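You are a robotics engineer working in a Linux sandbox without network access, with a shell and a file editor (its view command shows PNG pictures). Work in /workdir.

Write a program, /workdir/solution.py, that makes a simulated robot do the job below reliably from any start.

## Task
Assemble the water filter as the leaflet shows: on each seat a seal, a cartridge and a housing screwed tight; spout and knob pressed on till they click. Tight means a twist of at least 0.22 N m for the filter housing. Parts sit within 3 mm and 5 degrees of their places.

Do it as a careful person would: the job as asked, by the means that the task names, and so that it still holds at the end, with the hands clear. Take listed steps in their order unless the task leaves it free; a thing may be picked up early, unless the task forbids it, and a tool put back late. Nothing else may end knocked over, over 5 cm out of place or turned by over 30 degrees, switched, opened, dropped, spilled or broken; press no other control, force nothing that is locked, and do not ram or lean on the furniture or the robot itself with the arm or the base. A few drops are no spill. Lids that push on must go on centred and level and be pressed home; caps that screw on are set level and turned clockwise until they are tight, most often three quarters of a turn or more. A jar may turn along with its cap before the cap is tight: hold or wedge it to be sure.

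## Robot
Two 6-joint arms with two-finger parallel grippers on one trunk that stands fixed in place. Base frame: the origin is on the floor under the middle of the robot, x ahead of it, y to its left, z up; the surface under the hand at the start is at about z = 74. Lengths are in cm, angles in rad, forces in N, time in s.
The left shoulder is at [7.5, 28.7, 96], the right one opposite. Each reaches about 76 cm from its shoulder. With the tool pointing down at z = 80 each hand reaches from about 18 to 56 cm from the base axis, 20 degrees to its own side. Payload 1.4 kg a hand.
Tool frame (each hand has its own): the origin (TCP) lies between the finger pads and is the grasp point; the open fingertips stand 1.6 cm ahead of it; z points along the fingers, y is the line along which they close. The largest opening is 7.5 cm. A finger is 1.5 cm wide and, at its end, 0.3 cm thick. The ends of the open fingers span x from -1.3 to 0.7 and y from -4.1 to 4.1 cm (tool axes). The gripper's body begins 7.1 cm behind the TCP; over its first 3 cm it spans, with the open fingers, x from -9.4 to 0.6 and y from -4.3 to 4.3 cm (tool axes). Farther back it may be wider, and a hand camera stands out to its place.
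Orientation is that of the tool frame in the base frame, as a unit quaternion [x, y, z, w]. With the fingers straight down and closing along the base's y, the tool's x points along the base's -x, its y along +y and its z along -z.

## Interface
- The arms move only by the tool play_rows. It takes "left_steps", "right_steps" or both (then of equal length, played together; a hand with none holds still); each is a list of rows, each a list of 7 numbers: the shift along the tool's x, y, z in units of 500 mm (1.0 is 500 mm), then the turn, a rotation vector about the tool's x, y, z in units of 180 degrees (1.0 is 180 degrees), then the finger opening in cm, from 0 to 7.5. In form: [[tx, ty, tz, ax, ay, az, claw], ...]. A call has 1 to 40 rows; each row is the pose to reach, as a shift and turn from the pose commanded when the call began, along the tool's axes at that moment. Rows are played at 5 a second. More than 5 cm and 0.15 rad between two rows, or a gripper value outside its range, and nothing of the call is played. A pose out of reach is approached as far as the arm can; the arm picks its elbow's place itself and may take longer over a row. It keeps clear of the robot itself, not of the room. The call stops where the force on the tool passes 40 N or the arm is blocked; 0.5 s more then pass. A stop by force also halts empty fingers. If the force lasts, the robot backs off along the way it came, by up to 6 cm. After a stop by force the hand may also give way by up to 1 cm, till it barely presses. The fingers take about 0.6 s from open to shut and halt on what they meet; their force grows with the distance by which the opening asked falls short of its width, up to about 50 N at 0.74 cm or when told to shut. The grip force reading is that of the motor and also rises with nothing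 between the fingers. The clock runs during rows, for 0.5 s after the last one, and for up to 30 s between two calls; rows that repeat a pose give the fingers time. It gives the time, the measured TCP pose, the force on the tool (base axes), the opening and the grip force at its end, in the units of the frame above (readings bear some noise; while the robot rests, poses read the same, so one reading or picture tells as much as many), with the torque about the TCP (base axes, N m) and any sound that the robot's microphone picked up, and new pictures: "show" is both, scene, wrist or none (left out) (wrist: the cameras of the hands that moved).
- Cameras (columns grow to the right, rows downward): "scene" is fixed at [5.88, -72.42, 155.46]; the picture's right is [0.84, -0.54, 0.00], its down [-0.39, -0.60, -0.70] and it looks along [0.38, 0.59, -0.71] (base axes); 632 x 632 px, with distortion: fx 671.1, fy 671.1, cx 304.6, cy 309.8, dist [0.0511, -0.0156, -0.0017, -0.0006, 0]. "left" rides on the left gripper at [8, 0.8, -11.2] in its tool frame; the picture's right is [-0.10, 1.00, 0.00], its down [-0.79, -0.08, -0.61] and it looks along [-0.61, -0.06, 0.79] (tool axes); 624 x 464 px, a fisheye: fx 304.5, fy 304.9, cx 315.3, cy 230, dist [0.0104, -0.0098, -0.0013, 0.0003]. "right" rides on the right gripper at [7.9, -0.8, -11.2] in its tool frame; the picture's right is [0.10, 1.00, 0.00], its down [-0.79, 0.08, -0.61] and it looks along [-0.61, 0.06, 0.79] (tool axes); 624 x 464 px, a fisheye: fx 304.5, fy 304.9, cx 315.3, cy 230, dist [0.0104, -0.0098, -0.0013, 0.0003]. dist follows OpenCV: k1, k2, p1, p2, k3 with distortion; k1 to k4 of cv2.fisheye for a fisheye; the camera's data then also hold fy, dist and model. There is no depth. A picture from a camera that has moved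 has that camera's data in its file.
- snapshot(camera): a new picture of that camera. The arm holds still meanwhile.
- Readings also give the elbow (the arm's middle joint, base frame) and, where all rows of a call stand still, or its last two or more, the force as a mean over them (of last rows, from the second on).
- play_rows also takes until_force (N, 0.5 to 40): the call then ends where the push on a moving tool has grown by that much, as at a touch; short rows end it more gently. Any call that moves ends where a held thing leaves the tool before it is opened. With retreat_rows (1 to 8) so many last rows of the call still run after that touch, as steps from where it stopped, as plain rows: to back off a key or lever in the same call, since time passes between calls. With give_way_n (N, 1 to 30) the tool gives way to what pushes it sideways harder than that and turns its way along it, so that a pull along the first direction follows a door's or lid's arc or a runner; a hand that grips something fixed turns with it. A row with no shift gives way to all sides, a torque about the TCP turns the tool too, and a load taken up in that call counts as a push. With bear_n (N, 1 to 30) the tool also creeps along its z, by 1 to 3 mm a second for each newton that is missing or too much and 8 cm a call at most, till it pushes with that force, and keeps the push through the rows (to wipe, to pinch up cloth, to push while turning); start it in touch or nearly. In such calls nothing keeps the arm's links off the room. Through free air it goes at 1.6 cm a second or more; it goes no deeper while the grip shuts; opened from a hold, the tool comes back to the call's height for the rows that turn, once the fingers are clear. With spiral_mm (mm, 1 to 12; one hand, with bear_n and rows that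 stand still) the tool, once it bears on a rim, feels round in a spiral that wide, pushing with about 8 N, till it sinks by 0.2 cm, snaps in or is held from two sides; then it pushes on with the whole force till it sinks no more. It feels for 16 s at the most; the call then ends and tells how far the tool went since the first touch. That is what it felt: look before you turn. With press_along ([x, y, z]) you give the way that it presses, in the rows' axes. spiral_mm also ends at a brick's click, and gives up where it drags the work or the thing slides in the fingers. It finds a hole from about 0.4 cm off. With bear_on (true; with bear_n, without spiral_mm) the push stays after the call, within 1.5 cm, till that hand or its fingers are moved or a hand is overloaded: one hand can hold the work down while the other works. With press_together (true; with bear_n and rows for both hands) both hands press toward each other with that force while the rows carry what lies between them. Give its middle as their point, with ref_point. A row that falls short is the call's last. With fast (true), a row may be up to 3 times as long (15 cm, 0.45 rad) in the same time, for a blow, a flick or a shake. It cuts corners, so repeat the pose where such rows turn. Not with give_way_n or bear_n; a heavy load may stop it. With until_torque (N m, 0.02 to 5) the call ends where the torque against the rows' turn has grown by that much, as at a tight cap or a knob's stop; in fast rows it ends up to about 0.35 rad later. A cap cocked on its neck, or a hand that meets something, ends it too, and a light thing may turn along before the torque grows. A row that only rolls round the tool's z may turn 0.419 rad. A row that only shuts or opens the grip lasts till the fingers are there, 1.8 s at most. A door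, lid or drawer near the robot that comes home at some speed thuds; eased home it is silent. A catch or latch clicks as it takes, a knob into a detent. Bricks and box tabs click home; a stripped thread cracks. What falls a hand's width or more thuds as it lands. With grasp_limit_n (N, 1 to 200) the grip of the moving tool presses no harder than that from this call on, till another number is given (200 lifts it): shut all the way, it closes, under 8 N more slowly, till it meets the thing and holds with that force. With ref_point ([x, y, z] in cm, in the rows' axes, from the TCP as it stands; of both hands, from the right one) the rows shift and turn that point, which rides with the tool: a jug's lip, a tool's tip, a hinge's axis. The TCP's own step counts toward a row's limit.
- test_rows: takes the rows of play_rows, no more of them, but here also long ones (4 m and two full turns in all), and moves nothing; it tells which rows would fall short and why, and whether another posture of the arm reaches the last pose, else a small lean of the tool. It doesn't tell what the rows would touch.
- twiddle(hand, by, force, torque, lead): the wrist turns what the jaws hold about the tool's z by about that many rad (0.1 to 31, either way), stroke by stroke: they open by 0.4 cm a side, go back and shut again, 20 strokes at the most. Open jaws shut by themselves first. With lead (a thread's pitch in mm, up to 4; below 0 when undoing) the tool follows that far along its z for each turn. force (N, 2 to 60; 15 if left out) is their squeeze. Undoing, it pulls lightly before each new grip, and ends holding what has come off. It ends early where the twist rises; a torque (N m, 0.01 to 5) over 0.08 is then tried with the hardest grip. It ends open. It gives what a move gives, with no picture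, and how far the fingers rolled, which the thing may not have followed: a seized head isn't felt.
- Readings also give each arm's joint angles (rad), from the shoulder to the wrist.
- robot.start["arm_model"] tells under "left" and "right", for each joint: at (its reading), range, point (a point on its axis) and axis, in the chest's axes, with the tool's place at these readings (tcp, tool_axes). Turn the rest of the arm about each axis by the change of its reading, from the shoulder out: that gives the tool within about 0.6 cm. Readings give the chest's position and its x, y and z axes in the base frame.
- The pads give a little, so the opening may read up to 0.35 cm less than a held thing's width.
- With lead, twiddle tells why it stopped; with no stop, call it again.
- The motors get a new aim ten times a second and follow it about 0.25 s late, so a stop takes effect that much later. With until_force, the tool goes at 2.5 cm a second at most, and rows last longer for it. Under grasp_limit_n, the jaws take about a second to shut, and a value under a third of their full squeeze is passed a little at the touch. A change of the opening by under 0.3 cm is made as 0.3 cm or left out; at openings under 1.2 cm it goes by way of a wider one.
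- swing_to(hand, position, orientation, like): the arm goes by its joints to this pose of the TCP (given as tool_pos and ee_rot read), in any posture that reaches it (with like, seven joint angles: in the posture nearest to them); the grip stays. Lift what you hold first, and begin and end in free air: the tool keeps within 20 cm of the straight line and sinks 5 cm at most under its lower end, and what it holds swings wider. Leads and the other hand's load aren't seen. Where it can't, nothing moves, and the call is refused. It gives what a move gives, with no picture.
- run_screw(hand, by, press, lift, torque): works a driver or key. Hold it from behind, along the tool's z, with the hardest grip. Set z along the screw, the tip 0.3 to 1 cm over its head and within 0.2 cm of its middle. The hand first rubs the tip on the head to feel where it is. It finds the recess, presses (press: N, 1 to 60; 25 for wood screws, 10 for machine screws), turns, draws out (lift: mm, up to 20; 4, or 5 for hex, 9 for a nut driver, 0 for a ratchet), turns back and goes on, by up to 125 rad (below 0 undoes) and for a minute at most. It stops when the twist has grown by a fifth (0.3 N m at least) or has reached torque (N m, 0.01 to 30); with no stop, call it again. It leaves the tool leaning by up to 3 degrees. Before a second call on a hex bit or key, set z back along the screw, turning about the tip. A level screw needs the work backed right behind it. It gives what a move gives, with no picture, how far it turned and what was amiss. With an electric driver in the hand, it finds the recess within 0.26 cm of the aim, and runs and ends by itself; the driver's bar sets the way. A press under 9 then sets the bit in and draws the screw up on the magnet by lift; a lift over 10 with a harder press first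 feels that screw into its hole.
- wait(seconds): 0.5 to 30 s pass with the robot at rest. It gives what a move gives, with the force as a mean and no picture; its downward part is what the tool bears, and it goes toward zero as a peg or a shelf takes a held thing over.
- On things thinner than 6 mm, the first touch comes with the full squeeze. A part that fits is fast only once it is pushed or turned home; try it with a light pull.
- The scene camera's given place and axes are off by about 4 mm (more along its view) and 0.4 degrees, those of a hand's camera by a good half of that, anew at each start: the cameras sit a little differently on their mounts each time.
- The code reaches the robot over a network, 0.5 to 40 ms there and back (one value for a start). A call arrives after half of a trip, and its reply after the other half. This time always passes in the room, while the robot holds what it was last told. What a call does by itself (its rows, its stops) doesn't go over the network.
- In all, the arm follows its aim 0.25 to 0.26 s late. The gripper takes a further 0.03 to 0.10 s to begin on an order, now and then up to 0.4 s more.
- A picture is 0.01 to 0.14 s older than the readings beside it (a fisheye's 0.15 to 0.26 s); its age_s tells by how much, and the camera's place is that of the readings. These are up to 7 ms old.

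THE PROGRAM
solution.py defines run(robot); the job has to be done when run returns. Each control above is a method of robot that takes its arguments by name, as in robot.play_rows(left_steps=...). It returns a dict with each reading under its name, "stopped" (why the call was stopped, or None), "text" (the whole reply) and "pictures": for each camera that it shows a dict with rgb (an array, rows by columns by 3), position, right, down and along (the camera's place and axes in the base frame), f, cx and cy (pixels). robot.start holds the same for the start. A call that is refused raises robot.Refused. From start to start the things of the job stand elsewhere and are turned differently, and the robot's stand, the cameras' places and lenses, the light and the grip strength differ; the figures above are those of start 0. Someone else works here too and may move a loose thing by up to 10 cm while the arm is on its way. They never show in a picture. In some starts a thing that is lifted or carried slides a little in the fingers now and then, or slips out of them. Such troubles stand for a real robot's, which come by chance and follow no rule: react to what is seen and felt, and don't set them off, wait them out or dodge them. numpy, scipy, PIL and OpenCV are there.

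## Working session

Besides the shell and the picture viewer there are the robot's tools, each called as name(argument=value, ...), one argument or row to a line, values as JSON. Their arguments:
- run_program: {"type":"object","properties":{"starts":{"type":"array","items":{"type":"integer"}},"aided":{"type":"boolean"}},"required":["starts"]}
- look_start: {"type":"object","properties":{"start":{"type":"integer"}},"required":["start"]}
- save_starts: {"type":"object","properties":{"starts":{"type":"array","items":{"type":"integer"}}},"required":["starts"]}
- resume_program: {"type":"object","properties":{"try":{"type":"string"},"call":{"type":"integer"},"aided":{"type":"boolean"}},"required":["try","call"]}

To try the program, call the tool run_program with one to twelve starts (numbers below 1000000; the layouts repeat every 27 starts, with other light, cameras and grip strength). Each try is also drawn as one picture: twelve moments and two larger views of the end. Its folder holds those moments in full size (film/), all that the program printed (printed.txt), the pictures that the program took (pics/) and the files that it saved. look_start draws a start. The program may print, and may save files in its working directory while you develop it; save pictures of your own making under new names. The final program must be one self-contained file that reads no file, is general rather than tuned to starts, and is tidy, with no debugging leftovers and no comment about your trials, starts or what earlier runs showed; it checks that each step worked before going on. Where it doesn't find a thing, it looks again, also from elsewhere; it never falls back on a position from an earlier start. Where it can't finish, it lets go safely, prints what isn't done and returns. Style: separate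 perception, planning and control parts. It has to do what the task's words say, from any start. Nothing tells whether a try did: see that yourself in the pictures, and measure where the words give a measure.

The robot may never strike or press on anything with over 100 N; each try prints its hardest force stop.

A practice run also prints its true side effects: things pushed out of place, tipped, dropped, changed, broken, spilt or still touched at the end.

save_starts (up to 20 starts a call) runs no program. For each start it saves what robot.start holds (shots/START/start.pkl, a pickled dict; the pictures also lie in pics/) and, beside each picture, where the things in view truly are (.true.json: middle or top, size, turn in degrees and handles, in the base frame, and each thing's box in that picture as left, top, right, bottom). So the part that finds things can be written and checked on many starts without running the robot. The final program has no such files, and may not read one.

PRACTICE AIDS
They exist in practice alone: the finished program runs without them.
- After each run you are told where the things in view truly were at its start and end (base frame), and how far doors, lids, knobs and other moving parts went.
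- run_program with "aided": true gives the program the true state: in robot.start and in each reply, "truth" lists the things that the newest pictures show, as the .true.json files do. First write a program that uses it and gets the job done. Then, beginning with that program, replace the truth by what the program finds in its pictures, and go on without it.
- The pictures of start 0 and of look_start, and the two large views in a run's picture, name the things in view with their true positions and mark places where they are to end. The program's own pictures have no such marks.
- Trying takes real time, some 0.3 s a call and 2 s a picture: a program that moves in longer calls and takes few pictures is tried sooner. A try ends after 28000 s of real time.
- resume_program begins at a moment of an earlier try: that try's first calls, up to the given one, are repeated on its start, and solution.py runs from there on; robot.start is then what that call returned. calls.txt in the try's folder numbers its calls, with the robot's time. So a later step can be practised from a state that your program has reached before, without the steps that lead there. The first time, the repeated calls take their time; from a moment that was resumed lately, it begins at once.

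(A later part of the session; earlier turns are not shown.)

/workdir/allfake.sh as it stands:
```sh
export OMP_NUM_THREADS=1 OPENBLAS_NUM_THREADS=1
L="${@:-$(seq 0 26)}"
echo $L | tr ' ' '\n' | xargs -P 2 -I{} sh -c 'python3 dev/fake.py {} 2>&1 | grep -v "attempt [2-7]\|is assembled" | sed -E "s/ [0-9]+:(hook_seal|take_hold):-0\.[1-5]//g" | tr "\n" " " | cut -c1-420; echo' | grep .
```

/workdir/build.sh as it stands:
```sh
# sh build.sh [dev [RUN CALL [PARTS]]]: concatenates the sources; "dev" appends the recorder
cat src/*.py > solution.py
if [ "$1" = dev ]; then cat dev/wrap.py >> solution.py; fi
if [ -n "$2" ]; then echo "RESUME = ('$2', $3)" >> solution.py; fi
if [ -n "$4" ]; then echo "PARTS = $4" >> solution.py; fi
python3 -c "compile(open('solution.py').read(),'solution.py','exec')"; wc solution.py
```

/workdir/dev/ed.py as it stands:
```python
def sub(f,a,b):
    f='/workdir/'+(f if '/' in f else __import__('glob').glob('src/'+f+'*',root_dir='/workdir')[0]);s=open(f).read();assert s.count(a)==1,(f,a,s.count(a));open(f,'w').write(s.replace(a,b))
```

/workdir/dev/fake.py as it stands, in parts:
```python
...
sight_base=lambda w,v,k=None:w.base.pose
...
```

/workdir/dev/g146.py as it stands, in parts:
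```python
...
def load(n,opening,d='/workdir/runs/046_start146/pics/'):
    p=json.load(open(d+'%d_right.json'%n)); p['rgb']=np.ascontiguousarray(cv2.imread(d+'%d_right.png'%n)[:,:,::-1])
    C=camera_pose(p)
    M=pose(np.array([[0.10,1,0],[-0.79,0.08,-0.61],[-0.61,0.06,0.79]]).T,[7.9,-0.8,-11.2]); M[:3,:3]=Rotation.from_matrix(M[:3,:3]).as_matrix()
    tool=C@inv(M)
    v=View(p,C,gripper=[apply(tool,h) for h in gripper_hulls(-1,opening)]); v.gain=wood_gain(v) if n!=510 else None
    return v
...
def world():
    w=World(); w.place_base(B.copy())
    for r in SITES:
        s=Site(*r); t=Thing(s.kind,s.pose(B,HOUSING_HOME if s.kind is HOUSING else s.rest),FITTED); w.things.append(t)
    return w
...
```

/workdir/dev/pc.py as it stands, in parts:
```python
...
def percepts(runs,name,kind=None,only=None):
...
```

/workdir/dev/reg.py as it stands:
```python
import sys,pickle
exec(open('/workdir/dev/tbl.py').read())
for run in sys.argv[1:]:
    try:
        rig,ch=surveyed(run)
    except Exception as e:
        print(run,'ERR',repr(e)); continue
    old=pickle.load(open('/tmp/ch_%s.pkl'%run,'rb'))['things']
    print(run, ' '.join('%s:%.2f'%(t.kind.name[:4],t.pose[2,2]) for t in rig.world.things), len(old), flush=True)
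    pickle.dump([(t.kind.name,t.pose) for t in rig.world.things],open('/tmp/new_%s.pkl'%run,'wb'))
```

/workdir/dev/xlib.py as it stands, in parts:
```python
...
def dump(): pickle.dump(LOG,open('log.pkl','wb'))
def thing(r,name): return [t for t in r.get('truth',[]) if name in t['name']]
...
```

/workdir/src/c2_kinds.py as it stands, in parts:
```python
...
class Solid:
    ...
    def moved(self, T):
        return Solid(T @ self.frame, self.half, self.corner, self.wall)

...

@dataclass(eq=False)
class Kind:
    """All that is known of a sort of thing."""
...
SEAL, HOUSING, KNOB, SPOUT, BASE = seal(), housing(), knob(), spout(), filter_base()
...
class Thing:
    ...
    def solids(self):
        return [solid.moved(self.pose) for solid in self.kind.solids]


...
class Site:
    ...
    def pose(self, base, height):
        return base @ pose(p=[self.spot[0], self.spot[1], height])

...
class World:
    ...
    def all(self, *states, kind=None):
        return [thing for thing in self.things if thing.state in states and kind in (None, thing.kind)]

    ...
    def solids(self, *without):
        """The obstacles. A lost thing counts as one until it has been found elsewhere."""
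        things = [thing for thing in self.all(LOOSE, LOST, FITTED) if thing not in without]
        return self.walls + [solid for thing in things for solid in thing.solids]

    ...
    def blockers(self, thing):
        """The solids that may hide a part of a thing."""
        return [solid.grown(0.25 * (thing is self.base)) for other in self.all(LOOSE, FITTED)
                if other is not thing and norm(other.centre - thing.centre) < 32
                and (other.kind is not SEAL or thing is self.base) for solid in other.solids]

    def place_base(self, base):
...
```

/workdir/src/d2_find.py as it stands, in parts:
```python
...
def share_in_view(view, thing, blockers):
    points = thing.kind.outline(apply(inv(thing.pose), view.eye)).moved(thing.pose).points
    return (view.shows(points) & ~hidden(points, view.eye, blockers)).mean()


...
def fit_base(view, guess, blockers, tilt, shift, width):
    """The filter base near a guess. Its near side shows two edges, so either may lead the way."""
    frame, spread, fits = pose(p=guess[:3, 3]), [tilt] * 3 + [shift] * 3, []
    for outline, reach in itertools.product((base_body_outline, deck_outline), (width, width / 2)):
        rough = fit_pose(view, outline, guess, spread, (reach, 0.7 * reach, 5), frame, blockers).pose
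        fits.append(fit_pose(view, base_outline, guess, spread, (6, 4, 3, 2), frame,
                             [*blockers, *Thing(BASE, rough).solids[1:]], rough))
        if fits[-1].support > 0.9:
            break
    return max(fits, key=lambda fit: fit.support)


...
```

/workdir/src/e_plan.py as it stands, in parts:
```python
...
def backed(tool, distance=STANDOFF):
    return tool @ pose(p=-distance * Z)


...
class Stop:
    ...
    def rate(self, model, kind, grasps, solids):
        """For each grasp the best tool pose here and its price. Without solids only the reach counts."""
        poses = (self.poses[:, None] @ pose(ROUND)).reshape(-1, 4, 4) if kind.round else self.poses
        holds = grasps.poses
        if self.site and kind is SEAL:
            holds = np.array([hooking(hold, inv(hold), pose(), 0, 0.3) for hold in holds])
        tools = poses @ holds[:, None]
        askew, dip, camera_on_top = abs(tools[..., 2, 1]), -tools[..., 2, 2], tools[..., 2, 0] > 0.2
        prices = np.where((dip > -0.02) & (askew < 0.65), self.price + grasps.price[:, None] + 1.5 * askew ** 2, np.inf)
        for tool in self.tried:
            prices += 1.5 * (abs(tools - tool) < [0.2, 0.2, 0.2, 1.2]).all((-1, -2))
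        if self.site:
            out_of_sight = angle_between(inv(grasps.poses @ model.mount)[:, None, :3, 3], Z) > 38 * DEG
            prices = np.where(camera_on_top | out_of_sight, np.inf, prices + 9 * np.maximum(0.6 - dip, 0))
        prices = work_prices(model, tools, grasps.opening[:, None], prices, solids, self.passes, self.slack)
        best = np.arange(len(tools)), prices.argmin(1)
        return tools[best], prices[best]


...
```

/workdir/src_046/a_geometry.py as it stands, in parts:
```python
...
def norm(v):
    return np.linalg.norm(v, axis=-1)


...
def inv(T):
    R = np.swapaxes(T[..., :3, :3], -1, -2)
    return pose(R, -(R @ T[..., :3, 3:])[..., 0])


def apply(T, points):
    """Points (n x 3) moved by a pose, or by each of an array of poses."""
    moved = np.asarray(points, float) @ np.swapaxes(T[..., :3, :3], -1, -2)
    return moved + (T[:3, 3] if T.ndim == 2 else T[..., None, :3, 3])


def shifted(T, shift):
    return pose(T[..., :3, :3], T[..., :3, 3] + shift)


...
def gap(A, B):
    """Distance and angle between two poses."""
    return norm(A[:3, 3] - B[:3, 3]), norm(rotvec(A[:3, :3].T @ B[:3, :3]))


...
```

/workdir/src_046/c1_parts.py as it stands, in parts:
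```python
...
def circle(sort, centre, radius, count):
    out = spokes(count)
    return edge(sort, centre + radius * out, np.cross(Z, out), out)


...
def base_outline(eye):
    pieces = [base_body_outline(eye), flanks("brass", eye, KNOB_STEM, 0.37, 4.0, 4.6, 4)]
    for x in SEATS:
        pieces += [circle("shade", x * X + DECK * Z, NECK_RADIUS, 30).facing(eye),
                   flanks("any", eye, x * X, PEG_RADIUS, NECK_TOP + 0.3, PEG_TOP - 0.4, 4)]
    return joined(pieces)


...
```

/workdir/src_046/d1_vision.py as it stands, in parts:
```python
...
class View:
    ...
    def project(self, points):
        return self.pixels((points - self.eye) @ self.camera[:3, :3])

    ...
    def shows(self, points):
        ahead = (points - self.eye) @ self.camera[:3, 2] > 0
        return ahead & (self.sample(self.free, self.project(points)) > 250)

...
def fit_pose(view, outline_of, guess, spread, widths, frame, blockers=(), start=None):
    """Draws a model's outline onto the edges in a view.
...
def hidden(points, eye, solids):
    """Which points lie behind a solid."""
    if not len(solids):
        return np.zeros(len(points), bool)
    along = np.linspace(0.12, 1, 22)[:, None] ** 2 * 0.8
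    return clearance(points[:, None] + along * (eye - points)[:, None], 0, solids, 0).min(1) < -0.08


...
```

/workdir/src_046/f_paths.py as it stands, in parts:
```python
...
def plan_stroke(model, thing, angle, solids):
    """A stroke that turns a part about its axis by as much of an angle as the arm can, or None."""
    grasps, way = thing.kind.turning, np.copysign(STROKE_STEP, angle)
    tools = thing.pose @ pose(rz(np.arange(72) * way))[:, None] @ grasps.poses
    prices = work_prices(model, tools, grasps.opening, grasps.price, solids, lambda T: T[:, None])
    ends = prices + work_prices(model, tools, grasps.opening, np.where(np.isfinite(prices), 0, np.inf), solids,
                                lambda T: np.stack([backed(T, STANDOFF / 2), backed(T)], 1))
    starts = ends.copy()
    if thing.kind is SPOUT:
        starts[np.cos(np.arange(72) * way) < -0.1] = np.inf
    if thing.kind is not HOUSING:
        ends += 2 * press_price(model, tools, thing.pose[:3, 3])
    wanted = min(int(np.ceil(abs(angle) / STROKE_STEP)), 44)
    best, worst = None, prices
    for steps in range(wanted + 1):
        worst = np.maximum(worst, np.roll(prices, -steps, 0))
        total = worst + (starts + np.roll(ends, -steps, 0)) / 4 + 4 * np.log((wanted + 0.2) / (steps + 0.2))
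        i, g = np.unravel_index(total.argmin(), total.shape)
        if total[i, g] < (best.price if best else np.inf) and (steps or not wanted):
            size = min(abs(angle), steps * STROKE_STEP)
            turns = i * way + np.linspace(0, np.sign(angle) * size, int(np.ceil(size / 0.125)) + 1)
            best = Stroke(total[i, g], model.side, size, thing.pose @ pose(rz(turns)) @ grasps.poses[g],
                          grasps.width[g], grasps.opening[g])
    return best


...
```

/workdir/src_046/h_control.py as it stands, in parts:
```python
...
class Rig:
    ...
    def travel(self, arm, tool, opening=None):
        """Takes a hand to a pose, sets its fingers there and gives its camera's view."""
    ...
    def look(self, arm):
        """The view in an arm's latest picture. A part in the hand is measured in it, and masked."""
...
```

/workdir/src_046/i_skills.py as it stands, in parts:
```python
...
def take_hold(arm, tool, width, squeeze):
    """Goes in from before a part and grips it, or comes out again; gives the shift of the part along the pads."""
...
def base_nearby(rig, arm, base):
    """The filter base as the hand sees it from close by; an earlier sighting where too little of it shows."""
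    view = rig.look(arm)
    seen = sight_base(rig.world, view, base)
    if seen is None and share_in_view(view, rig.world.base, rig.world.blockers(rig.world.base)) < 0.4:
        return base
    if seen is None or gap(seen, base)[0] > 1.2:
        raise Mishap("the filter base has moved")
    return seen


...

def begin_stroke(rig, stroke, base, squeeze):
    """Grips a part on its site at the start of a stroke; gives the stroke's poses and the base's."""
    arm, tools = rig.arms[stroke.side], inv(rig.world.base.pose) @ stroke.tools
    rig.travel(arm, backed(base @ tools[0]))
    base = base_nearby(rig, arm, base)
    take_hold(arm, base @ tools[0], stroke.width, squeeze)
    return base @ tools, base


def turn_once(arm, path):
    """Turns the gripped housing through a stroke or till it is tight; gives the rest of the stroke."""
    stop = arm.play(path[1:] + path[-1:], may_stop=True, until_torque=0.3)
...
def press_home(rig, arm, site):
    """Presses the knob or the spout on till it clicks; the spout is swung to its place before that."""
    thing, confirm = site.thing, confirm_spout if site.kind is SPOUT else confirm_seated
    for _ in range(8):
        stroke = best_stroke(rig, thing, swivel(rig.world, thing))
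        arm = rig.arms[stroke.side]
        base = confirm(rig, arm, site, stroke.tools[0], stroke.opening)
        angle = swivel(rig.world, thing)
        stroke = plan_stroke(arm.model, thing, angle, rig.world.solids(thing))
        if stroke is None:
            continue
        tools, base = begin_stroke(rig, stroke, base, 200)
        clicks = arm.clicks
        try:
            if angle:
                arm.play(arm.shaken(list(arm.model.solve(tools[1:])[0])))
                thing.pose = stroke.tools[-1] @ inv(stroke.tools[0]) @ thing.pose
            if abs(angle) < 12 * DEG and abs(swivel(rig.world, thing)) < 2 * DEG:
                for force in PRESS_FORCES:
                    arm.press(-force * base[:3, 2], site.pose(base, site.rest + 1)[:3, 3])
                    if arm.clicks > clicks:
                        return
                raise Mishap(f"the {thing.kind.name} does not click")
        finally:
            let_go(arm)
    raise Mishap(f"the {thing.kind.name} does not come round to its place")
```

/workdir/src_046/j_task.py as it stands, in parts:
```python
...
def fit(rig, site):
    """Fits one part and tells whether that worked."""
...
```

View /workdir/v/a.png

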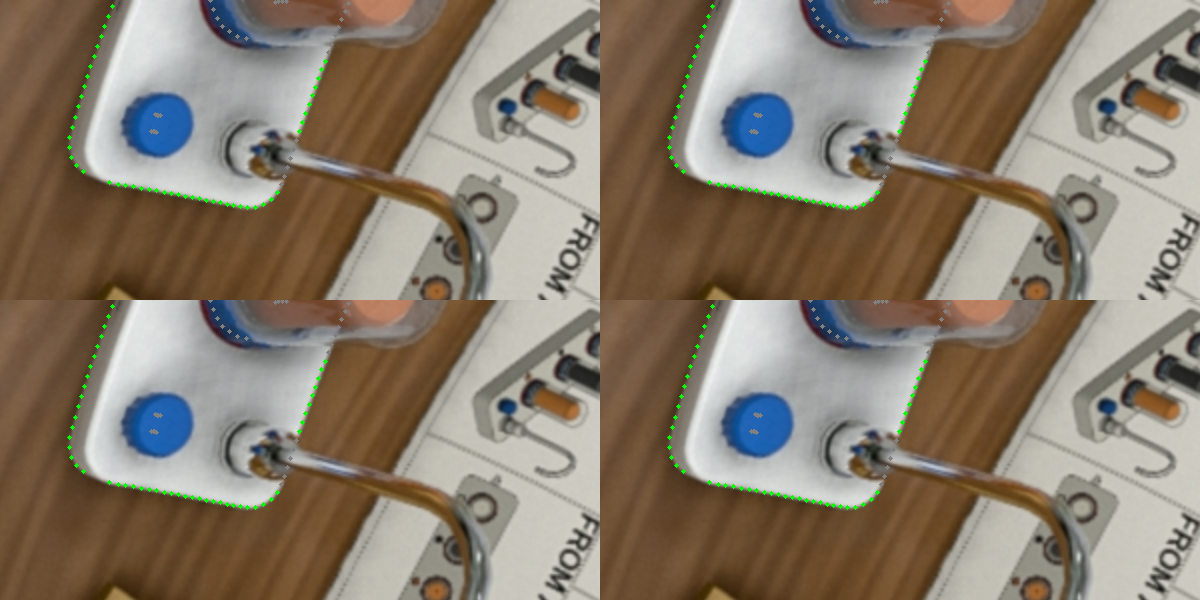

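```bash
cd /workdir && python3 - <<'E'
exec(open('/workdir/dev/ed.py').read())
sub('d2_','''    """The filter base near a guess. Its near side shows two edges, so either may lead the way."""
    frame, spread''','''    """The filter base near a guess. Its near side shows two edges, so either may lead the way.

    If little of it shows, the wrong edge may fit as well as the right one, but puts it at a wrong height.
    """
    def merit(fit):
        return fit.support - 0.03 * ((fit.pose[2, 3] - guess[2, 3]) / shift) ** 2

    frame, spread''')
sub('d2_','''        if fits[-1].support > 0.9:
            break
    return max(fits, key=lambda fit: fit.support)''','''        if merit(fits[-1]) > 0.9:
            break
    return max(fits, key=merit)''')
sub('e_','''@dataclass(eq=False)
class Stop:''','''def repeat_price(tools, tried):
    """The price of tool poses for being like those that have been tried."""
    return 1.5 * sum((abs(tools - tool) < [0.2, 0.2, 0.2, 1.2]).all((-1, -2)) for tool in tried)


@dataclass(eq=False)
class Stop:''')
sub('e_','''        for tool in self.tried:
            prices += 1.5 * (abs(tools - tool) < [0.2, 0.2, 0.2, 1.2]).all((-1, -2))
''','''        prices += repeat_price(tools, self.tried)
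''')
sub('f_','''    starts = ends.copy()
''','''    starts = ends + 4 * repeat_price(tools, thing.tried)
''')
sub('i_','''def begin_stroke(rig, stroke, base, squeeze):''','''def begin_stroke(rig, thing, stroke, base, squeeze):''')
sub('i_','''    rig.travel(arm, backed(base @ tools[0]))
    base = base_nearby(rig, arm, base)
    take_hold(arm, base @ tools[0], stroke.width, squeeze)
''','''    try:
        rig.travel(arm, backed(base @ tools[0]))
        base = base_nearby(rig, arm, base)
        take_hold(arm, base @ tools[0], stroke.width, squeeze)
    except Mishap:
        thing.tried += (stroke.tools[0],)
        raise
''')
sub('i_','begin_stroke(rig, stroke, base, squeeze)\n    try:\n        sunk','begin_stroke(rig, thing, stroke, base, squeeze)\n    try:\n        sunk')
sub('i_','begin_stroke(rig, stroke, base, 200)','begin_stroke(rig, thing, stroke, base, 200)')
E
grep -n "begin_stroke" src/* dev/fake.py; head -20 dev/an3.py
cat > dev/sb.py <<'E'
import sys
exec(open('/workdir/dev/pc.py').read())
np.set_printoptions(precision=2,suppress=True,linewidth=200)
n=0;Z_=[]
for pat in sys.argv[1:]:
  for d in percepts(pat,'sight_base'):
    if d.args: continue
    if share_in_view(d.view,d.world.base,d.world.blockers(d.world.base))>0.45: continue
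    b0=d.world.base.pose; r=sight_base(d.world,d.view); n+=1
    if (r is None)!=(d.result is None) or r is not None and (gap(r,d.result)[0]>0.15 or abs(r[2,3]-74.5)>0.8):
        print(d.run,d.n,'old',None if d.result is None else (d.result-b0)[:3,3],'new',None if r is None else (r-b0)[:3,3],flush=True)
print(n)
E
export OMP_NUM_THREADS=1; time (python3 dev/sb.py '043_*' > /tmp/o1 & python3 dev/sb.py '041_*' > /tmp/o2; wait); cat /tmp/o1 /tmp/o2
```

```text
src/i_skills.py:271:def begin_stroke(rig, thing, stroke, base, squeeze):
src/i_skills.py:301:    tools, _ = begin_stroke(rig, thing, stroke, base, squeeze)
src/i_skills.py:338:        tools, base = begin_stroke(rig, thing, stroke, base, 200)
import sys,pickle,os,json,time,glob,numpy as np
sys.path.insert(0,'/workdir/dev')
from truth import start,truth
np.set_printoptions(precision=2,suppress=True,linewidth=200)
for f in sorted(glob.glob('/workdir/src/*.py')): exec(compile(open(f).read(),f,'exec'))
_s=open('/workdir/dev/an2.py').read();exec(_s[_s.index('def draw('):])
def calls(run,pics=True):
    d='/workdir/runs/'+run;f=open(d+'/calls.pkl','rb');L=[]
    while 1:
        try: L.append(pickle.load(f))
        except Exception: break
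    class P(dict):
        def __missing__(s,k):
            if k!='rgb': raise KeyError(k)
            return np.ascontiguousarray(cv2.imread(s['file'])[:,:,::-1])
    for n,(name,kw,r) in enumerate(L): r['pictures']={c:P(p,file=d+'/c%03d_%s.png'%(n,c)) for c,p in r['pictures'].items()}
    return L
TN={'seal':'sealing','housing':'housing','spout':'swivel','knob':'knob','seal rest':'rest','spout holder':'holder','filter base':'filter base'}
def truth_of(T,th):
    n=TN.get(th.kind.name,th.kind.name.split()[0]);l=[t for t in T if n in t['name']]
043_start137 338 old [ 0.58  0.1  -1.01] new [0.24 0.21 0.02]
043_start139 359 old [ 0.43 -0.16 -0.84] new [ 0.43 -0.15 -0.84]
043_start141 321 old [ 0.62 -0.11 -0.93] new [ 0.62 -0.11 -0.93]
147
041_start125 374 old [ 0.66 -0.99 -1.43] new [-0.1  -0.23 -0.04]
041_start129 354 old [ 0.5   0.06 -0.97] new [ 0.21  0.17 -0.02]
041_start130 401 old [ 0.68 -0.95 -1.56] new [-0.1  -0.16 -0.1 ]
041_start131 337 old [ 0.46  0.67 -0.89] new [ 0.46  0.66 -0.88]
177
real	0m21.431s
user	0m38.389s
sys	0m1.256s
```

```bash
cd /workdir && cat > dev/sb2.py <<'E'
import sys
exec(open('/workdir/dev/pc.py').read())
rows=[]
for pat in sys.argv[1:]:
  for d in percepts(pat,'sight_base'):
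    if d.args: continue
    v=d.view; G=d.world.base.pose; bl=d.world.blockers(d.world.base)
    frame, spread = pose(p=G[:3, 3]), [0.012] * 3 + [0.7] * 3; o=[]
    for outline, reach in itertools.product((base_body_outline, deck_outline), (16, 8)):
        rough = fit_pose(v, outline, G, spread, (reach, 0.7 * reach, 5), frame, bl).pose
        f=fit_pose(v, base_outline, G, spread, (6, 4, 3, 2), frame,[*bl, *Thing(BASE, rough).solids[1:]], rough)
        o.append([f.support,f.in_view,*(f.pose-G)[:3,3]])
    rows.append((d.run,d.n,np.array(o)))
pickle.dump(rows,open('/tmp/sb_%s.pkl'%sys.argv[1][:3],'wb'))
E
export OMP_NUM_THREADS=1; time (python3 dev/sb2.py '043_*' & python3 dev/sb2.py '041_*'; wait); python3 - <<'E'
import pickle,numpy as np
np.set_printoptions(precision=2,suppress=True,linewidth=200)
R=pickle.load(open('/tmp/sb_041.pkl','rb'))+pickle.load(open('/tmp/sb_043.pkl','rb')); print(len(R))
def pick(o,w,thr=0.9,gate=9):
    m=o[:,0]-w*(o[:,4]/0.7)**2
    for i in range(4):
        if m[i]>thr and abs(o[i,4])<gate: break
    return np.argmax(m[:i+1]),i+1
for w,g in ((0,9),(0.03,9),(0.03,0.5),(0.06,9),(0.06,0.5),(0.1,9)):
    P=[pick(o,w,0.9,g) for _,_,o in R]; z=np.array([o[p[0],4] for (_,_,o),p in zip(R,P)]); s=np.array([o[p[0],0] for (_,_,o),p in zip(R,P)])
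    print(w,g,'fits',np.mean([p[1] for p in P]).round(2),'|z|>0.5:',((abs(z)>0.5)&(s>0.7)).sum(),'>0.7:',((abs(z)>0.7)&(s>0.7)).sum(),'weak',(s<0.7).sum())
for r,n,o in R:
    a,b=pick(o,0)[0],pick(o,0.06,0.9,0.5)[0]
    if np.linalg.norm(o[a,2:]-o[b,2:])>0.25 or abs(o[b,4])>0.55 and o[b,0]>0.7: print(r,n,o[a],o[b])
E
```

```text
968
0 9 fits 1.35 |z|>0.5: 14 >0.7: 11 weak 6
0.03 9 fits 1.36 |z|>0.5: 10 >0.7: 7 weak 6
0.03 0.5 fits 1.37 |z|>0.5: 10 >0.7: 7 weak 6
0.06 9 fits 1.37 |z|>0.5: 9 >0.7: 6 weak 6
0.06 0.5 fits 1.38 |z|>0.5: 9 >0.7: 6 weak 6
0.1 9 fits 1.38 |z|>0.5: 7 >0.7: 4 weak 7
041_start125 374 [ 0.93  0.15  0.66 -0.99 -1.43] [ 1.    0.15 -0.1  -0.23 -0.04]
041_start129 354 [ 0.78  0.43  0.5   0.06 -0.97] [ 0.75  0.43  0.21  0.17 -0.02]
041_start130 401 [ 0.9   0.14  0.68 -0.95 -1.56] [ 1.    0.14 -0.1  -0.16 -0.1 ]
041_start131 337 [ 0.89  0.37  0.46  0.67 -0.89] [ 0.89  0.37  0.46  0.66 -0.88]
043_start136 341 [ 0.92  0.13  0.33 -0.51 -0.8 ] [ 0.92  0.13  0.33 -0.51 -0.8 ]
043_start137 338 [ 0.79  0.44  0.58  0.1  -1.01] [0.73 0.44 0.24 0.21 0.02]
043_start139 359 [ 0.79  0.44  0.43 -0.16 -0.84] [ 0.79  0.44  0.43 -0.15 -0.84]
043_start141 321 [ 0.8   0.45  0.62 -0.11 -0.93] [0.74 0.44 0.33 0.   0.01]
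043_start142 140 [ 0.67  0.48  0.68 -0.13 -1.31] [ 0.62  0.47  0.26  0.05 -0.16]
043_start142 151 [ 0.75  0.51  0.41 -0.11 -0.86] [ 0.75  0.51  0.41 -0.11 -0.86]
043_start142 425 [ 0.99  0.59 -0.09  0.67  0.57] [ 0.99  0.59 -0.09  0.67  0.57]
043_start142 438 [0.99 0.46 0.06 0.64 0.67] [0.99 0.46 0.06 0.64 0.67]
043_start143 695 [ 0.74  0.51  0.33 -0.46 -0.88] [ 0.74  0.51  0.33 -0.46 -0.88]
043_start144 368 [ 0.77  0.19  0.31 -0.65 -0.74] [ 0.77  0.19  0.31 -0.65 -0.74]
real	1m3.368s
user	1m55.054s
sys	0m5.779s
```

```bash
cd /workdir && cat > dev/sb3.py <<'E'
exec(open('/workdir/dev/pc.py').read())
ims=[]
def dr(v,T,bl,img,col):
    o=base_outline(apply(inv(T),v.eye)).moved(T); vis=v.shows(o.points)&~hidden(o.points,v.eye,bl+Thing(BASE,T).solids[1:])
    for p in v.project(o.points)[vis]: cv2.circle(img,tuple(np.int32(p*2+0.5)),1,col,-1)
    return v.project(o.points)[vis]
for run,n in (('041_start131',337),('043_start136',341),('043_start139',359),('043_start141',321),('043_start142',151),('043_start142',425),('043_start143',695),('043_start144',368),('041_start129',354),('043_start142',140)):
  for d in percepts(run,'sight_base',only=[n]):
    v=d.view; G=d.world.base.pose; bl=d.world.blockers(d.world.base)
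    f=fit_base(v,G,bl,0.012,0.7,16)
    o=base_outline(apply(inv(f.pose),v.eye)).moved(f.pose); c=o.points[v.shows(o.points)].mean(0); ray=c-v.eye
    S=shifted(f.pose,ray/ray[2]*(G[2,3]-f.pose[2,3]))
    frame, spread = pose(p=G[:3, 3]), [0.012] * 3 + [0.7] * 3
    g=fit_pose(v, base_outline, G, spread, (6, 4, 3, 2), frame,[*bl, *Thing(BASE, S).solids[1:]], S)
    h=fit_pose(v, base_outline, G, [0.005]*3+[0.7,0.7,0.05], (9,6, 4, 3, 2), frame,[*bl, *Thing(BASE, S).solids[1:]])
    print(run,n,*['%.2f/%.2f %s'%(x.support,x.in_view,(x.pose-G)[:3,3]) for x in (f,g,h)])
    img=cv2.resize(v.rgb[:,:,::-1],None,fx=2,fy=2); P=dr(v,f.pose,bl,img,(0,0,255)); dr(v,g.pose,bl,img,(0,255,0))
    m=np.int32(np.clip(2*P.mean(0)-[320,240],0,[608,448])); ims.append(img[m[1]:m[1]+480,m[0]:m[0]+640])
cv2.imwrite('/workdir/v/a.png',np.vstack([np.hstack(ims[:2]),np.hstack([ims[2],ims[6]])]))
E
python3 dev/sb3.py
```

```text
041_start131 337 0.89/0.37 [ 0.46  0.66 -0.88] 0.89/0.37 [ 0.46  0.66 -0.88] 0.66/0.38 [ 0.34  0.22 -0.  ]
043_start136 341 0.92/0.13 [ 0.33 -0.51 -0.8 ] 0.92/0.13 [ 0.33 -0.51 -0.8 ] 0.76/0.13 [ 0.22 -0.05 -0.  ]
043_start139 359 0.79/0.44 [ 0.43 -0.15 -0.84] 0.79/0.44 [ 0.43 -0.16 -0.84] 0.63/0.45 [ 0.33 -0.07 -0.  ]
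043_start141 321 0.80/0.45 [ 0.62 -0.11 -0.93] 0.78/0.44 [ 0.62 -0.11 -0.94] 0.64/0.45 [ 0.51 -0.01 -0.  ]
043_start142 151 0.75/0.51 [ 0.41 -0.11 -0.86] 0.73/0.52 [ 0.41 -0.11 -0.86] 0.72/0.49 [-0.04  0.01 -0.03]
043_start142 425 0.99/0.59 [-0.09  0.67  0.57] 0.99/0.59 [-0.09  0.67  0.57] 0.70/0.58 [-0.04  0.7   0.05]
043_start143 695 0.74/0.51 [ 0.33 -0.46 -0.88] 0.75/0.52 [ 0.33 -0.47 -0.9 ] 0.60/0.47 [ 0.09 -0.03 -0.  ]
043_start144 368 0.77/0.19 [ 0.31 -0.65 -0.74] 0.77/0.19 [ 0.31 -0.65 -0.74] 0.64/0.18 [ 0.28 -0.18 -0.  ]
041_start129 354 0.75/0.43 [ 0.21  0.17 -0.02] 0.77/0.43 [ 0.5   0.06 -0.97] 0.62/0.44 [ 0.39  0.16 -0.  ]
043_start142 140 0.62/0.47 [ 0.26  0.05 -0.16] 0.58/0.47 [ 0.29  0.04 -0.23] 0.63/0.47 [ 0.13  0.06 -0.02]
```

View /workdir/v/a.png

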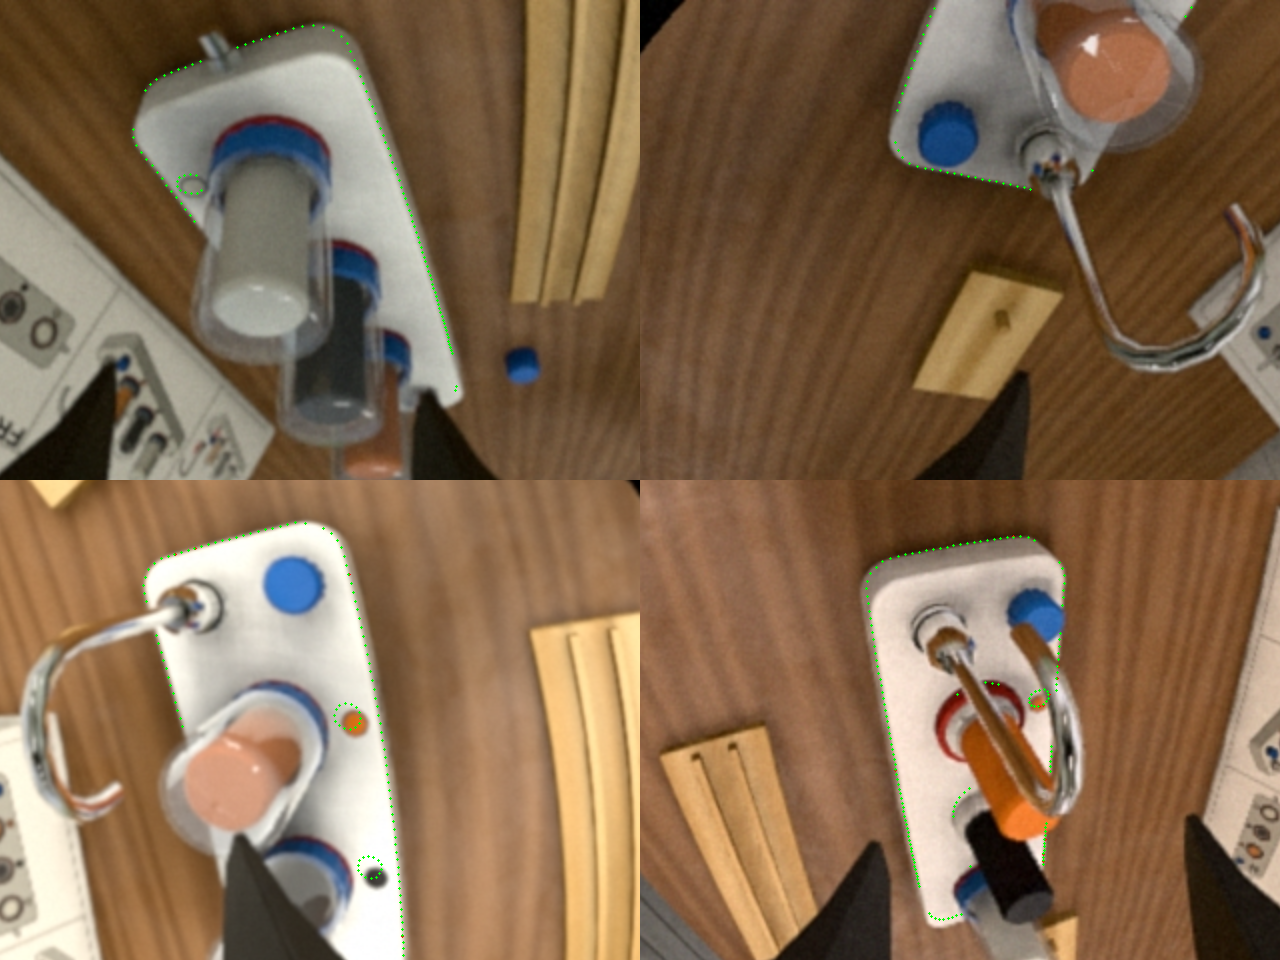

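```bash
cd /workdir && python3 - <<'E'
exec(open('/workdir/dev/ed.py').read())
sub('i_','''    view = rig.look(arm)
    seen = sight_base(rig.world, view, base)''','''    view, charted = rig.look(arm), rig.world.base.pose
    seen = sight_base(rig.world, view, base)''')
sub('i_','''    if seen is None or gap(seen, base)[0] > 1.2:''','''    if seen is None or min(gap(seen, base)[0], gap(seen, charted)[0]) > 1.2:''')
E
sed -n 62,75p src/i_skills.py
cat > dev/g146f.py <<'E'
__name__='x'; exec(open('/workdir/dev/g146.py').read())
r=np.random.default_rng(0)
for n in (468,474,480,487,493,500,506):
    v=load(n,7.5); o=[]
    for i in range(8):
        w=world(); w.place_base(shifted(B,[0.3,0.4,0.3]+r.normal(0,0.25,3)*[1,1,0.5])); o.append((sight_base(w,v)-B)[2,3])
    print(n,np.round(o,1))
E
export OMP_NUM_THREADS=1 OPENBLAS_NUM_THREADS=1; python3 dev/g146f.py; ls runs | grep -E '^04[13]' | xargs -P 2 -n 3 python3 dev/reg.py >/tmp/reg.txt; grep -c . /tmp/reg.txt; grep ERR /tmp/reg.txt; python3 - <<'E'
import pickle,glob,numpy as np
for f in sorted(glob.glob('/tmp/new_*')):
    run=f[9:-4]; new=pickle.load(open(f,'rb')); old=pickle.load(open('/tmp/ch_%s.pkl'%run,'rb'))['things']
    d=max(np.abs(a[1]-b[1]).max() for a,b in zip(new,old))
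    if d>0.01 or len(new)!=len(old): print(run,len(new),len(old),round(d,3),np.abs(new[0][1]-old[0][1]).max().round(3))
E
```

```text
def base_nearby(rig, arm, base):
    """The filter base as the hand sees it from close by; an earlier sighting where too little of it shows."""
    view, charted = rig.look(arm), rig.world.base.pose
    seen = sight_base(rig.world, view, base)
    if seen is None and share_in_view(view, rig.world.base, rig.world.blockers(rig.world.base)) < 0.4:
        return base
    if seen is None or min(gap(seen, base)[0], gap(seen, charted)[0]) > 1.2:
        raise Mishap("the filter base has moved")
    return seen


def steer(rig, arm, base, goal):
468 [0.4 0.4 0.3 0.4 0.4 0.4 0.4 0.3]
474 [0.3 0.4 0.4 0.4 0.4 0.3 0.3 0.4]
480 [0.3 0.4 0.4 0.3 0.4 0.4 0.3 0.4]
487 [0.3 0.3 0.3 0.3 0.3 0.3 0.3 0.3]
493 [0.3 0.4 0.4 0.4 0.4 0.4 0.4 0.4]
500 [0.3 0.3 0.4 0.3 0.3 0.3 0.4 0.3]
506 [0.3 0.4 0.3 0.3 0.3 0.4 0.4 0.3]
24
041_start127 14 14 1.965 0.115
041_start128 14 14 1.977 0.0
041_start131 14 14 0.021 0.0
043_start133 14 14 0.161 0.0
043_start135 14 14 0.012 0.001
043_start141 14 14 20.093 0.0
043_start144 14 14 23.996 0.003
```

```bash
cd /workdir && python3 - <<'E'
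import pickle,glob,numpy as np
np.set_printoptions(precision=2,suppress=True,linewidth=200)
for run in ('041_start127','041_start128','043_start141','043_start144'):
    new=pickle.load(open('/tmp/new_%s.pkl'%run,'rb')); old=pickle.load(open('/tmp/ch_%s.pkl'%run,'rb'))['things']
    for a,b in zip(new,old):
        if np.abs(a[1]-b[1]).max()>0.3: print(run,a[0],a[1][:3,3],a[1][:3,2],a[1][:3,0],'| old',b[0],b[1][:3,3],b[1][:3,2],b[1][:3,0])
E
time sh allfake.sh | cut -c1-150
```

```text
041_start127 housing [ 35.34 -13.43  76.72] [ 0.38 -0.93  0.  ] [ 0. -0. -1.] | old housing [ 35.67 -13.66  76.62] [ 0.37 -0.93  0.  ] [ 0. -0. -1.]
041_start127 seal rest [27.92 15.63 73.56] [-0.    0.01  1.  ] [ 0.19 -0.98  0.01] | old seal rest [27.99 15.56 73.56] [-0.    0.01  1.  ] [-0.18  0.98 -0.01]
041_start128 seal rest [26.41 -3.62 73.94] [0.01 0.01 1.  ] [-0.15 -0.99  0.01] | old seal rest [26.41 -3.62 73.94] [0.01 0.01 1.  ] [ 0.15  0.99 -0.01]
043_start141 housing [ 43.55 -38.99  76.62] [-0.39 -0.92 -0.  ] [ 0.  0. -1.] | old housing [ 23.46 -35.11  76.56] [ 0.99  0.13 -0.  ] [-0. -0. -1.]
043_start141 housing [ 23.48 -35.14  76.77] [ 0.99  0.11 -0.  ] [-0. -0. -1.] | old housing [ 43.55 -38.99  76.62] [-0.39 -0.92 -0.  ] [ 0.  0. -1.]
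043_start144 housing [ 36.99 -49.11  76.49] [-0.12  0.99  0.  ] [-0.  0. -1.] | old housing [ 35.1  -25.11  76.59] [ 0.27 -0.96 -0.  ] [-0.  0. -1.]
043_start144 housing [ 35.1  -25.12  76.6 ] [ 0.27 -0.96 -0.  ] [-0.  0. -1.] | old housing [ 36.99 -49.09  76.5 ] [-0.12  0.99  0.  ] [-0.  0. -1.]
layout 1 t1015 calls 340 pics 106 cpu 9 23:let_go:-0.1 38:let_go:-0.1 294:take_hold:-0.8 
layout 0 t1142 calls 383 pics 124 cpu 20 51:let_go:-0.1 242:set_on_neck:-0.6 
layout 2 t1057 calls 339 pics 118 cpu 18 23:let_go:-0.1 38:let_go:-0.1 51:let_go:-0.1 283:travel:-2.2 
layout 3 t1123 calls 410 pics 113 cpu 14 49:hook_seal:-0.6 
layout 4 t1145 calls 377 pics 128 cpu 26 23:let_go:-0.1 38:let_go:-0.1 323:set_down:-0.1 
layout 5 t1167 calls 402 pics 128 cpu 25 348:set_down:-0.1 
layout 6 t1052 calls 340 pics 113 cpu 13 23:let_go:-0.1 36:let_go:-0.1 51:let_go:-0.1 
layout 7 t1183 calls 396 pics 133 cpu 21 31:set_down:-0.1 45:let_go:-0.1 
layout 8 t1122 calls 401 pics 117 cpu 16 
layout 10 t1043 calls 353 pics 113 cpu 15 38:let_go:-0.1 299:set_down:-0.2 
layout 9 t1059 calls 344 pics 116 cpu 23 23:let_go:-0.1 38:let_go:-0.1 51:let_go:-0.1 
layout 11 t1123 calls 384 pics 122 cpu 15 51:let_go:-0.1 319:set_down:-0.2 
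layout 12 t1083 calls 341 pics 118 cpu 16 23:let_go:-0.1 36:let_go:-0.1 49:let_go:-0.1 
layout 13 t1043 calls 348 pics 113 cpu 16 23:let_go:-0.1 36:let_go:-0.1 51:let_go:-0.1 293:set_down:-0.6 294:let_go:-0.3 
layout 14 t1039 calls 327 pics 116 cpu 16 23:let_go:-0.1 36:let_go:-0.1 49:let_go:-0.1 
layout 16 t1046 calls 339 pics 118 cpu 13 23:let_go:-0.1 36:let_go:-0.1 51:let_go:-0.1 284:set_down:-0.1 
layout 15 t1100 calls 351 pics 123 cpu 24 23:let_go:-0.1 38:let_go:-0.1 52:let_go:-0.1 
layout 18 t1158 calls 413 pics 115 cpu 12 
layout 17 t1073 calls 357 pics 116 cpu 18 23:let_go:-0.1 36:let_go:-0.1 
layout 19 t1054 calls 326 pics 118 cpu 15 23:let_go:-0.1 36:let_go:-0.1 49:let_go:-0.1 271:set_down:-0.1 
layout 20 t994 calls 326 pics 106 cpu 17 23:let_go:-0.1 38:let_go:-0.1 52:let_go:-0.1 
layout 21 t1049 calls 346 pics 116 cpu 16 23:let_go:-0.1 38:let_go:-0.1 51:let_go:-0.1 
layout 22 t1128 calls 378 pics 123 cpu 18 320:set_down:-0.3 
layout 23 t1028 calls 361 pics 110 cpu 13 328:set_down:-0.1 
layout 24 t998 calls 333 pics 106 cpu 9 23:let_go:-0.1 38:let_go:-0.1 52:let_go:-0.1 
layout 25 t1011 calls 353 pics 105 cpu 12 23:let_go:-0.1 319:set_down:-0.4 
layout 26 t1068 calls 343 pics 121 cpu 24 23:let_go:-0.1 36:let_go:-0.1 49:let_go:-0.1 216:set_down:-0.1 
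real	4m6.490s
user	7m28.178s
sys	0m24.869s
```

```bash
cd /workdir && cat runs/046_start147/printed.txt | cut -c1-150; ls runs/046_start147/pics | grep png | sed 's/.png//' | tr '\n' ' '; grep -v play_rows runs/046_start147/calls.txt | head
```

```text
housing on seat 2, attempt 1: the right arm stopped: stopped in row 6 (right hand): the held thing left the tool; the commanded pose is now the measur
housing on seat 3, attempt 1: something is in the way of the left hand
spout, attempt 1: the right arm stopped: stopped in row 4 (right hand): the held thing left the tool; the commanded pose is now the measured one
The water filter is assembled.
000_left 000_right 000_scene 002_left 004_left 005_left 007_left 010_right 011_right 013_right 014_right 017_scene 020_left 021_left 025_left 027_left 029_left 030_left 037_left 039_left 040_left 044_left 046_left 048_left 049_left 051_left 057_left 058_left 060_left 064_left 065_left 066_left 068_left 069_left 075_left 078_left 079_left 083_left 084_left 085_left 087_left 095_left 096_left 098_left 101_left 102_left 104_left 105_left 113_left 114_left 116_left 119_left 120_left 122_left 123_left 131_left 132_left 136_right 137_right 140_right 143_right 144_right 145_right 148_right 149_right 152_right 153_right 155_right 157_right 158_right 167_left 168_left 202_left 205_right 206_right 209_right 210_right 211_right 214_right 221_left 222_left 249_left 250_left 251_left 255_left 257_left 258_left 262_left 264_left 267_left 268_left 269_left 270_left 273_left 274_left 275_left 278_left 279_left 285_left 286_left 319_left 321_left 322_left 325_left 326_left 327_left 328_left 335_left 337_left 345_right 346_right 347_right 348_right 351_right 352_right 354_right 358_right 359_right 360_right 361_right 364_right 366_right 367_right 368_right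 371_right 372_right 373_right 374_right 377_right 378_right 379_right 380_right 392_right 393_right 394_right 396_right 404_right 405_right 406_right 408_right 416_left 417_left 418_left 420_left 12 34.8 s snapshot
```

View /workdir/runs/046_start147/film.png

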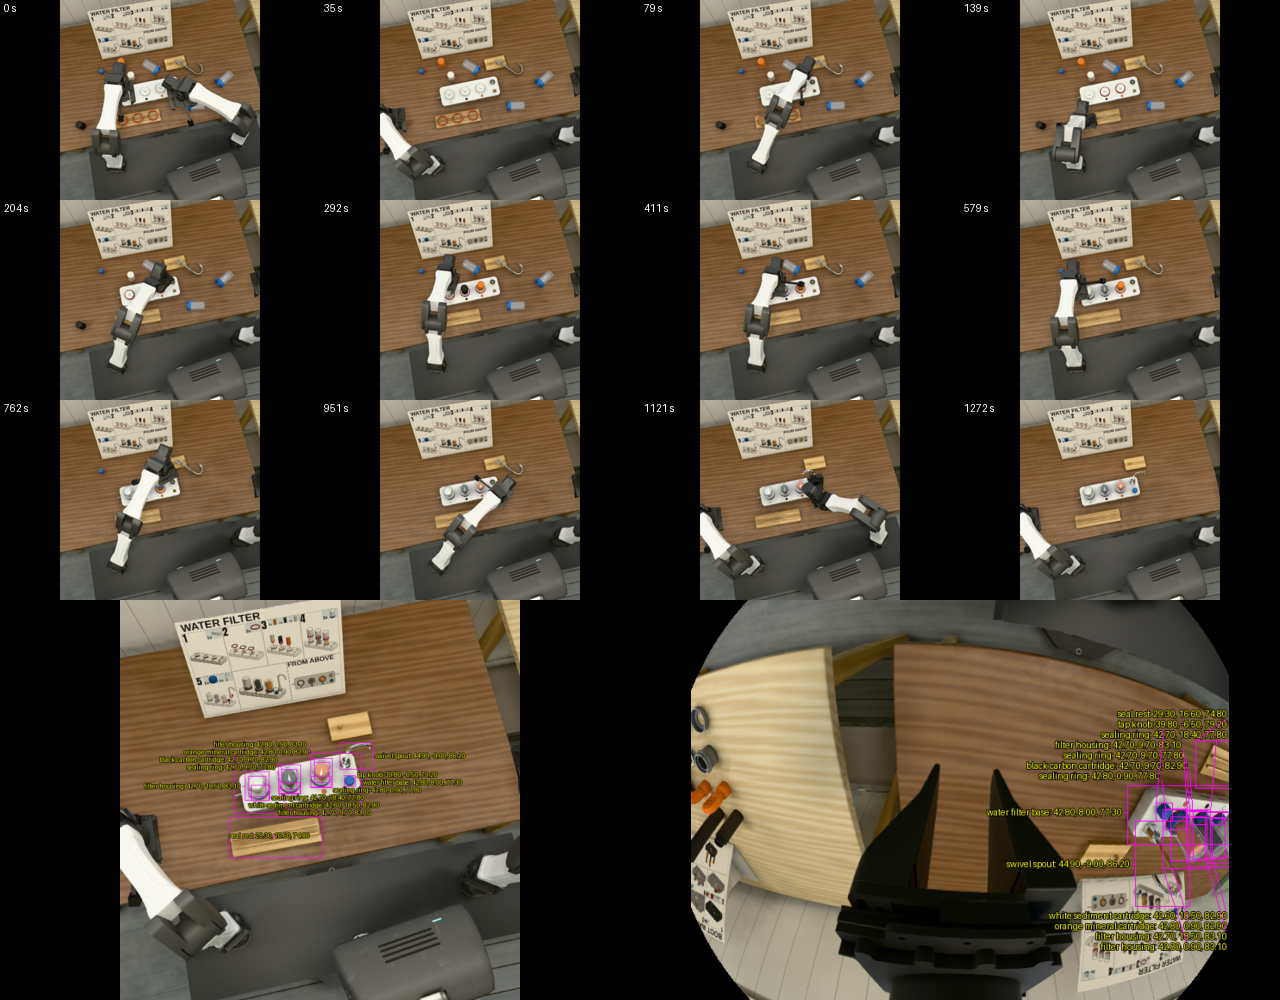

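```bash
cd /workdir && python3 -c "
import cv2,numpy as np
d='runs/046_start147/pics/'
im=[]
for n in (250,251,255,257,258,262,264,267,268,269,270,273,274,275,278,279):
    i=cv2.resize(cv2.imread(d+'%d_left.png'%n),(390,290),interpolation=cv2.INTER_AREA); cv2.putText(i,str(n),(5,20),0,0.7,(0,255,255),2); im.append(i)
cv2.imwrite('v/a.png',np.vstack([np.hstack(im[k:k+4]) for k in range(0,16,4)]))"
```

```text
(no output)
```

View /workdir/v/a.png

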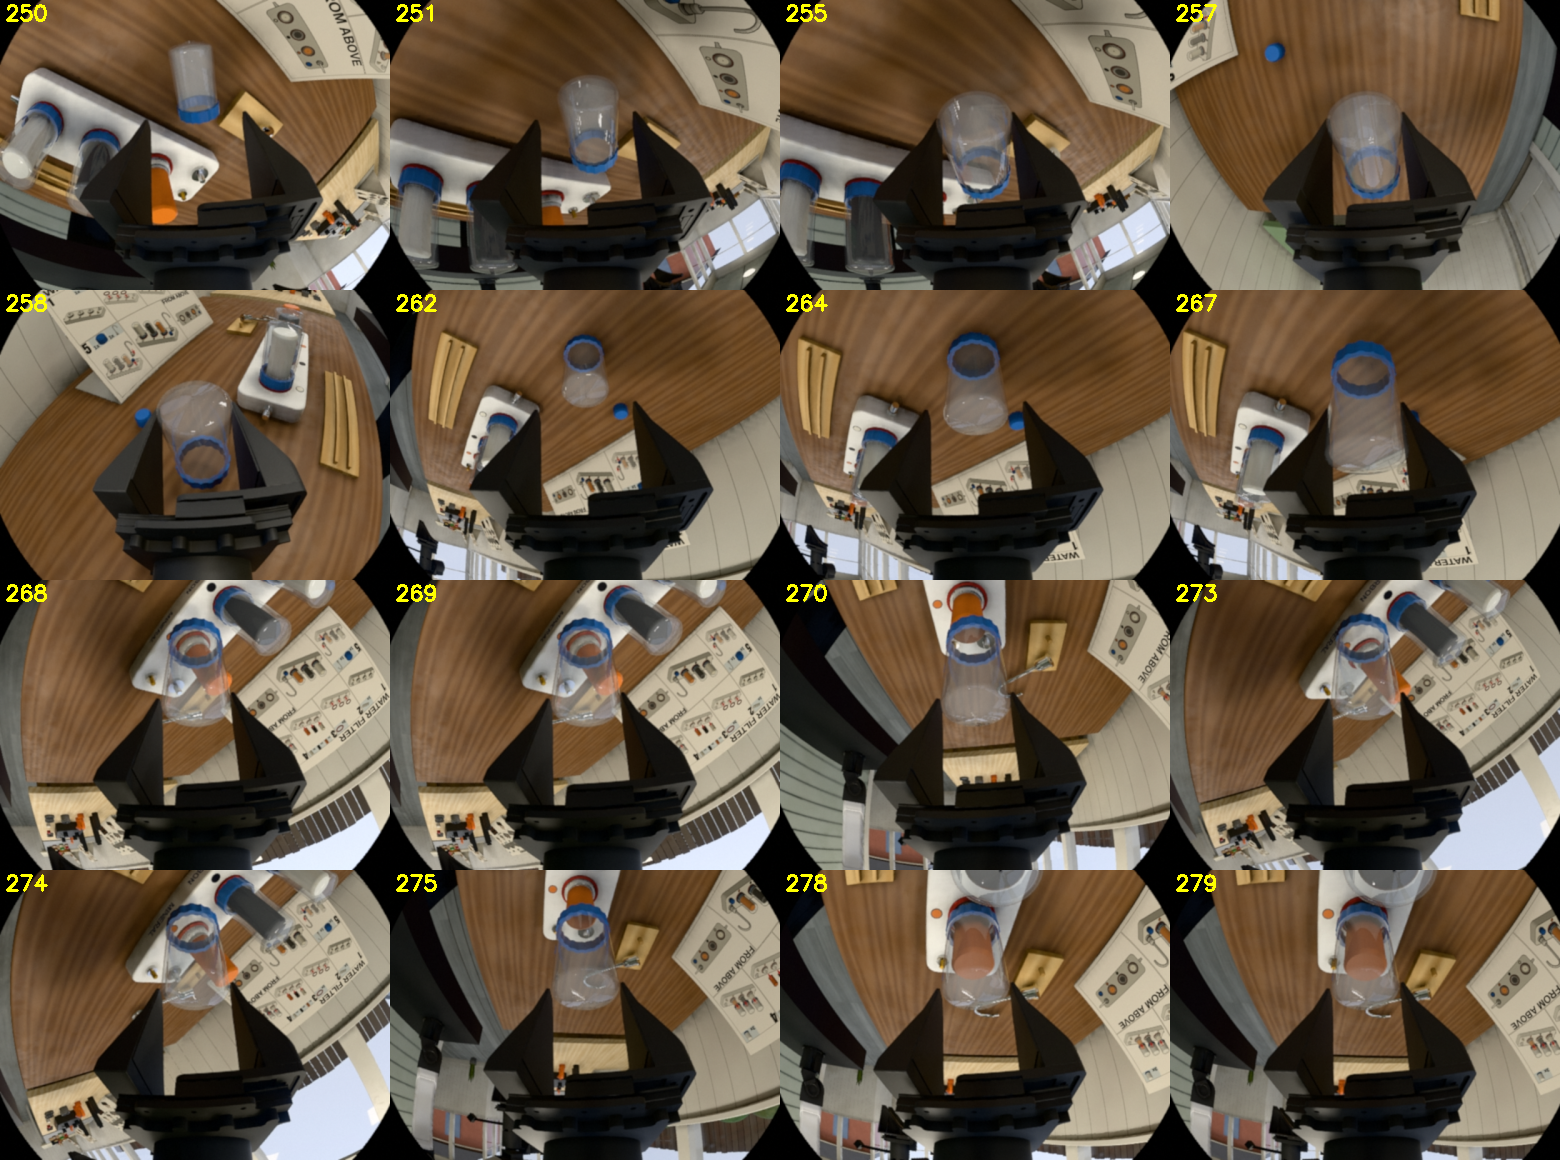

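```bash
cd /workdir && sh build.sh && awk 'length>120' solution.py; cp -r src src_047; tail -2 solution.py
```

```text
  2761  16796 130504 solution.py
    missing = [site.name for site in sites if site not in done]
    print("Not done: " + ", ".join(missing) if missing else "The water filter is assembled.")
```

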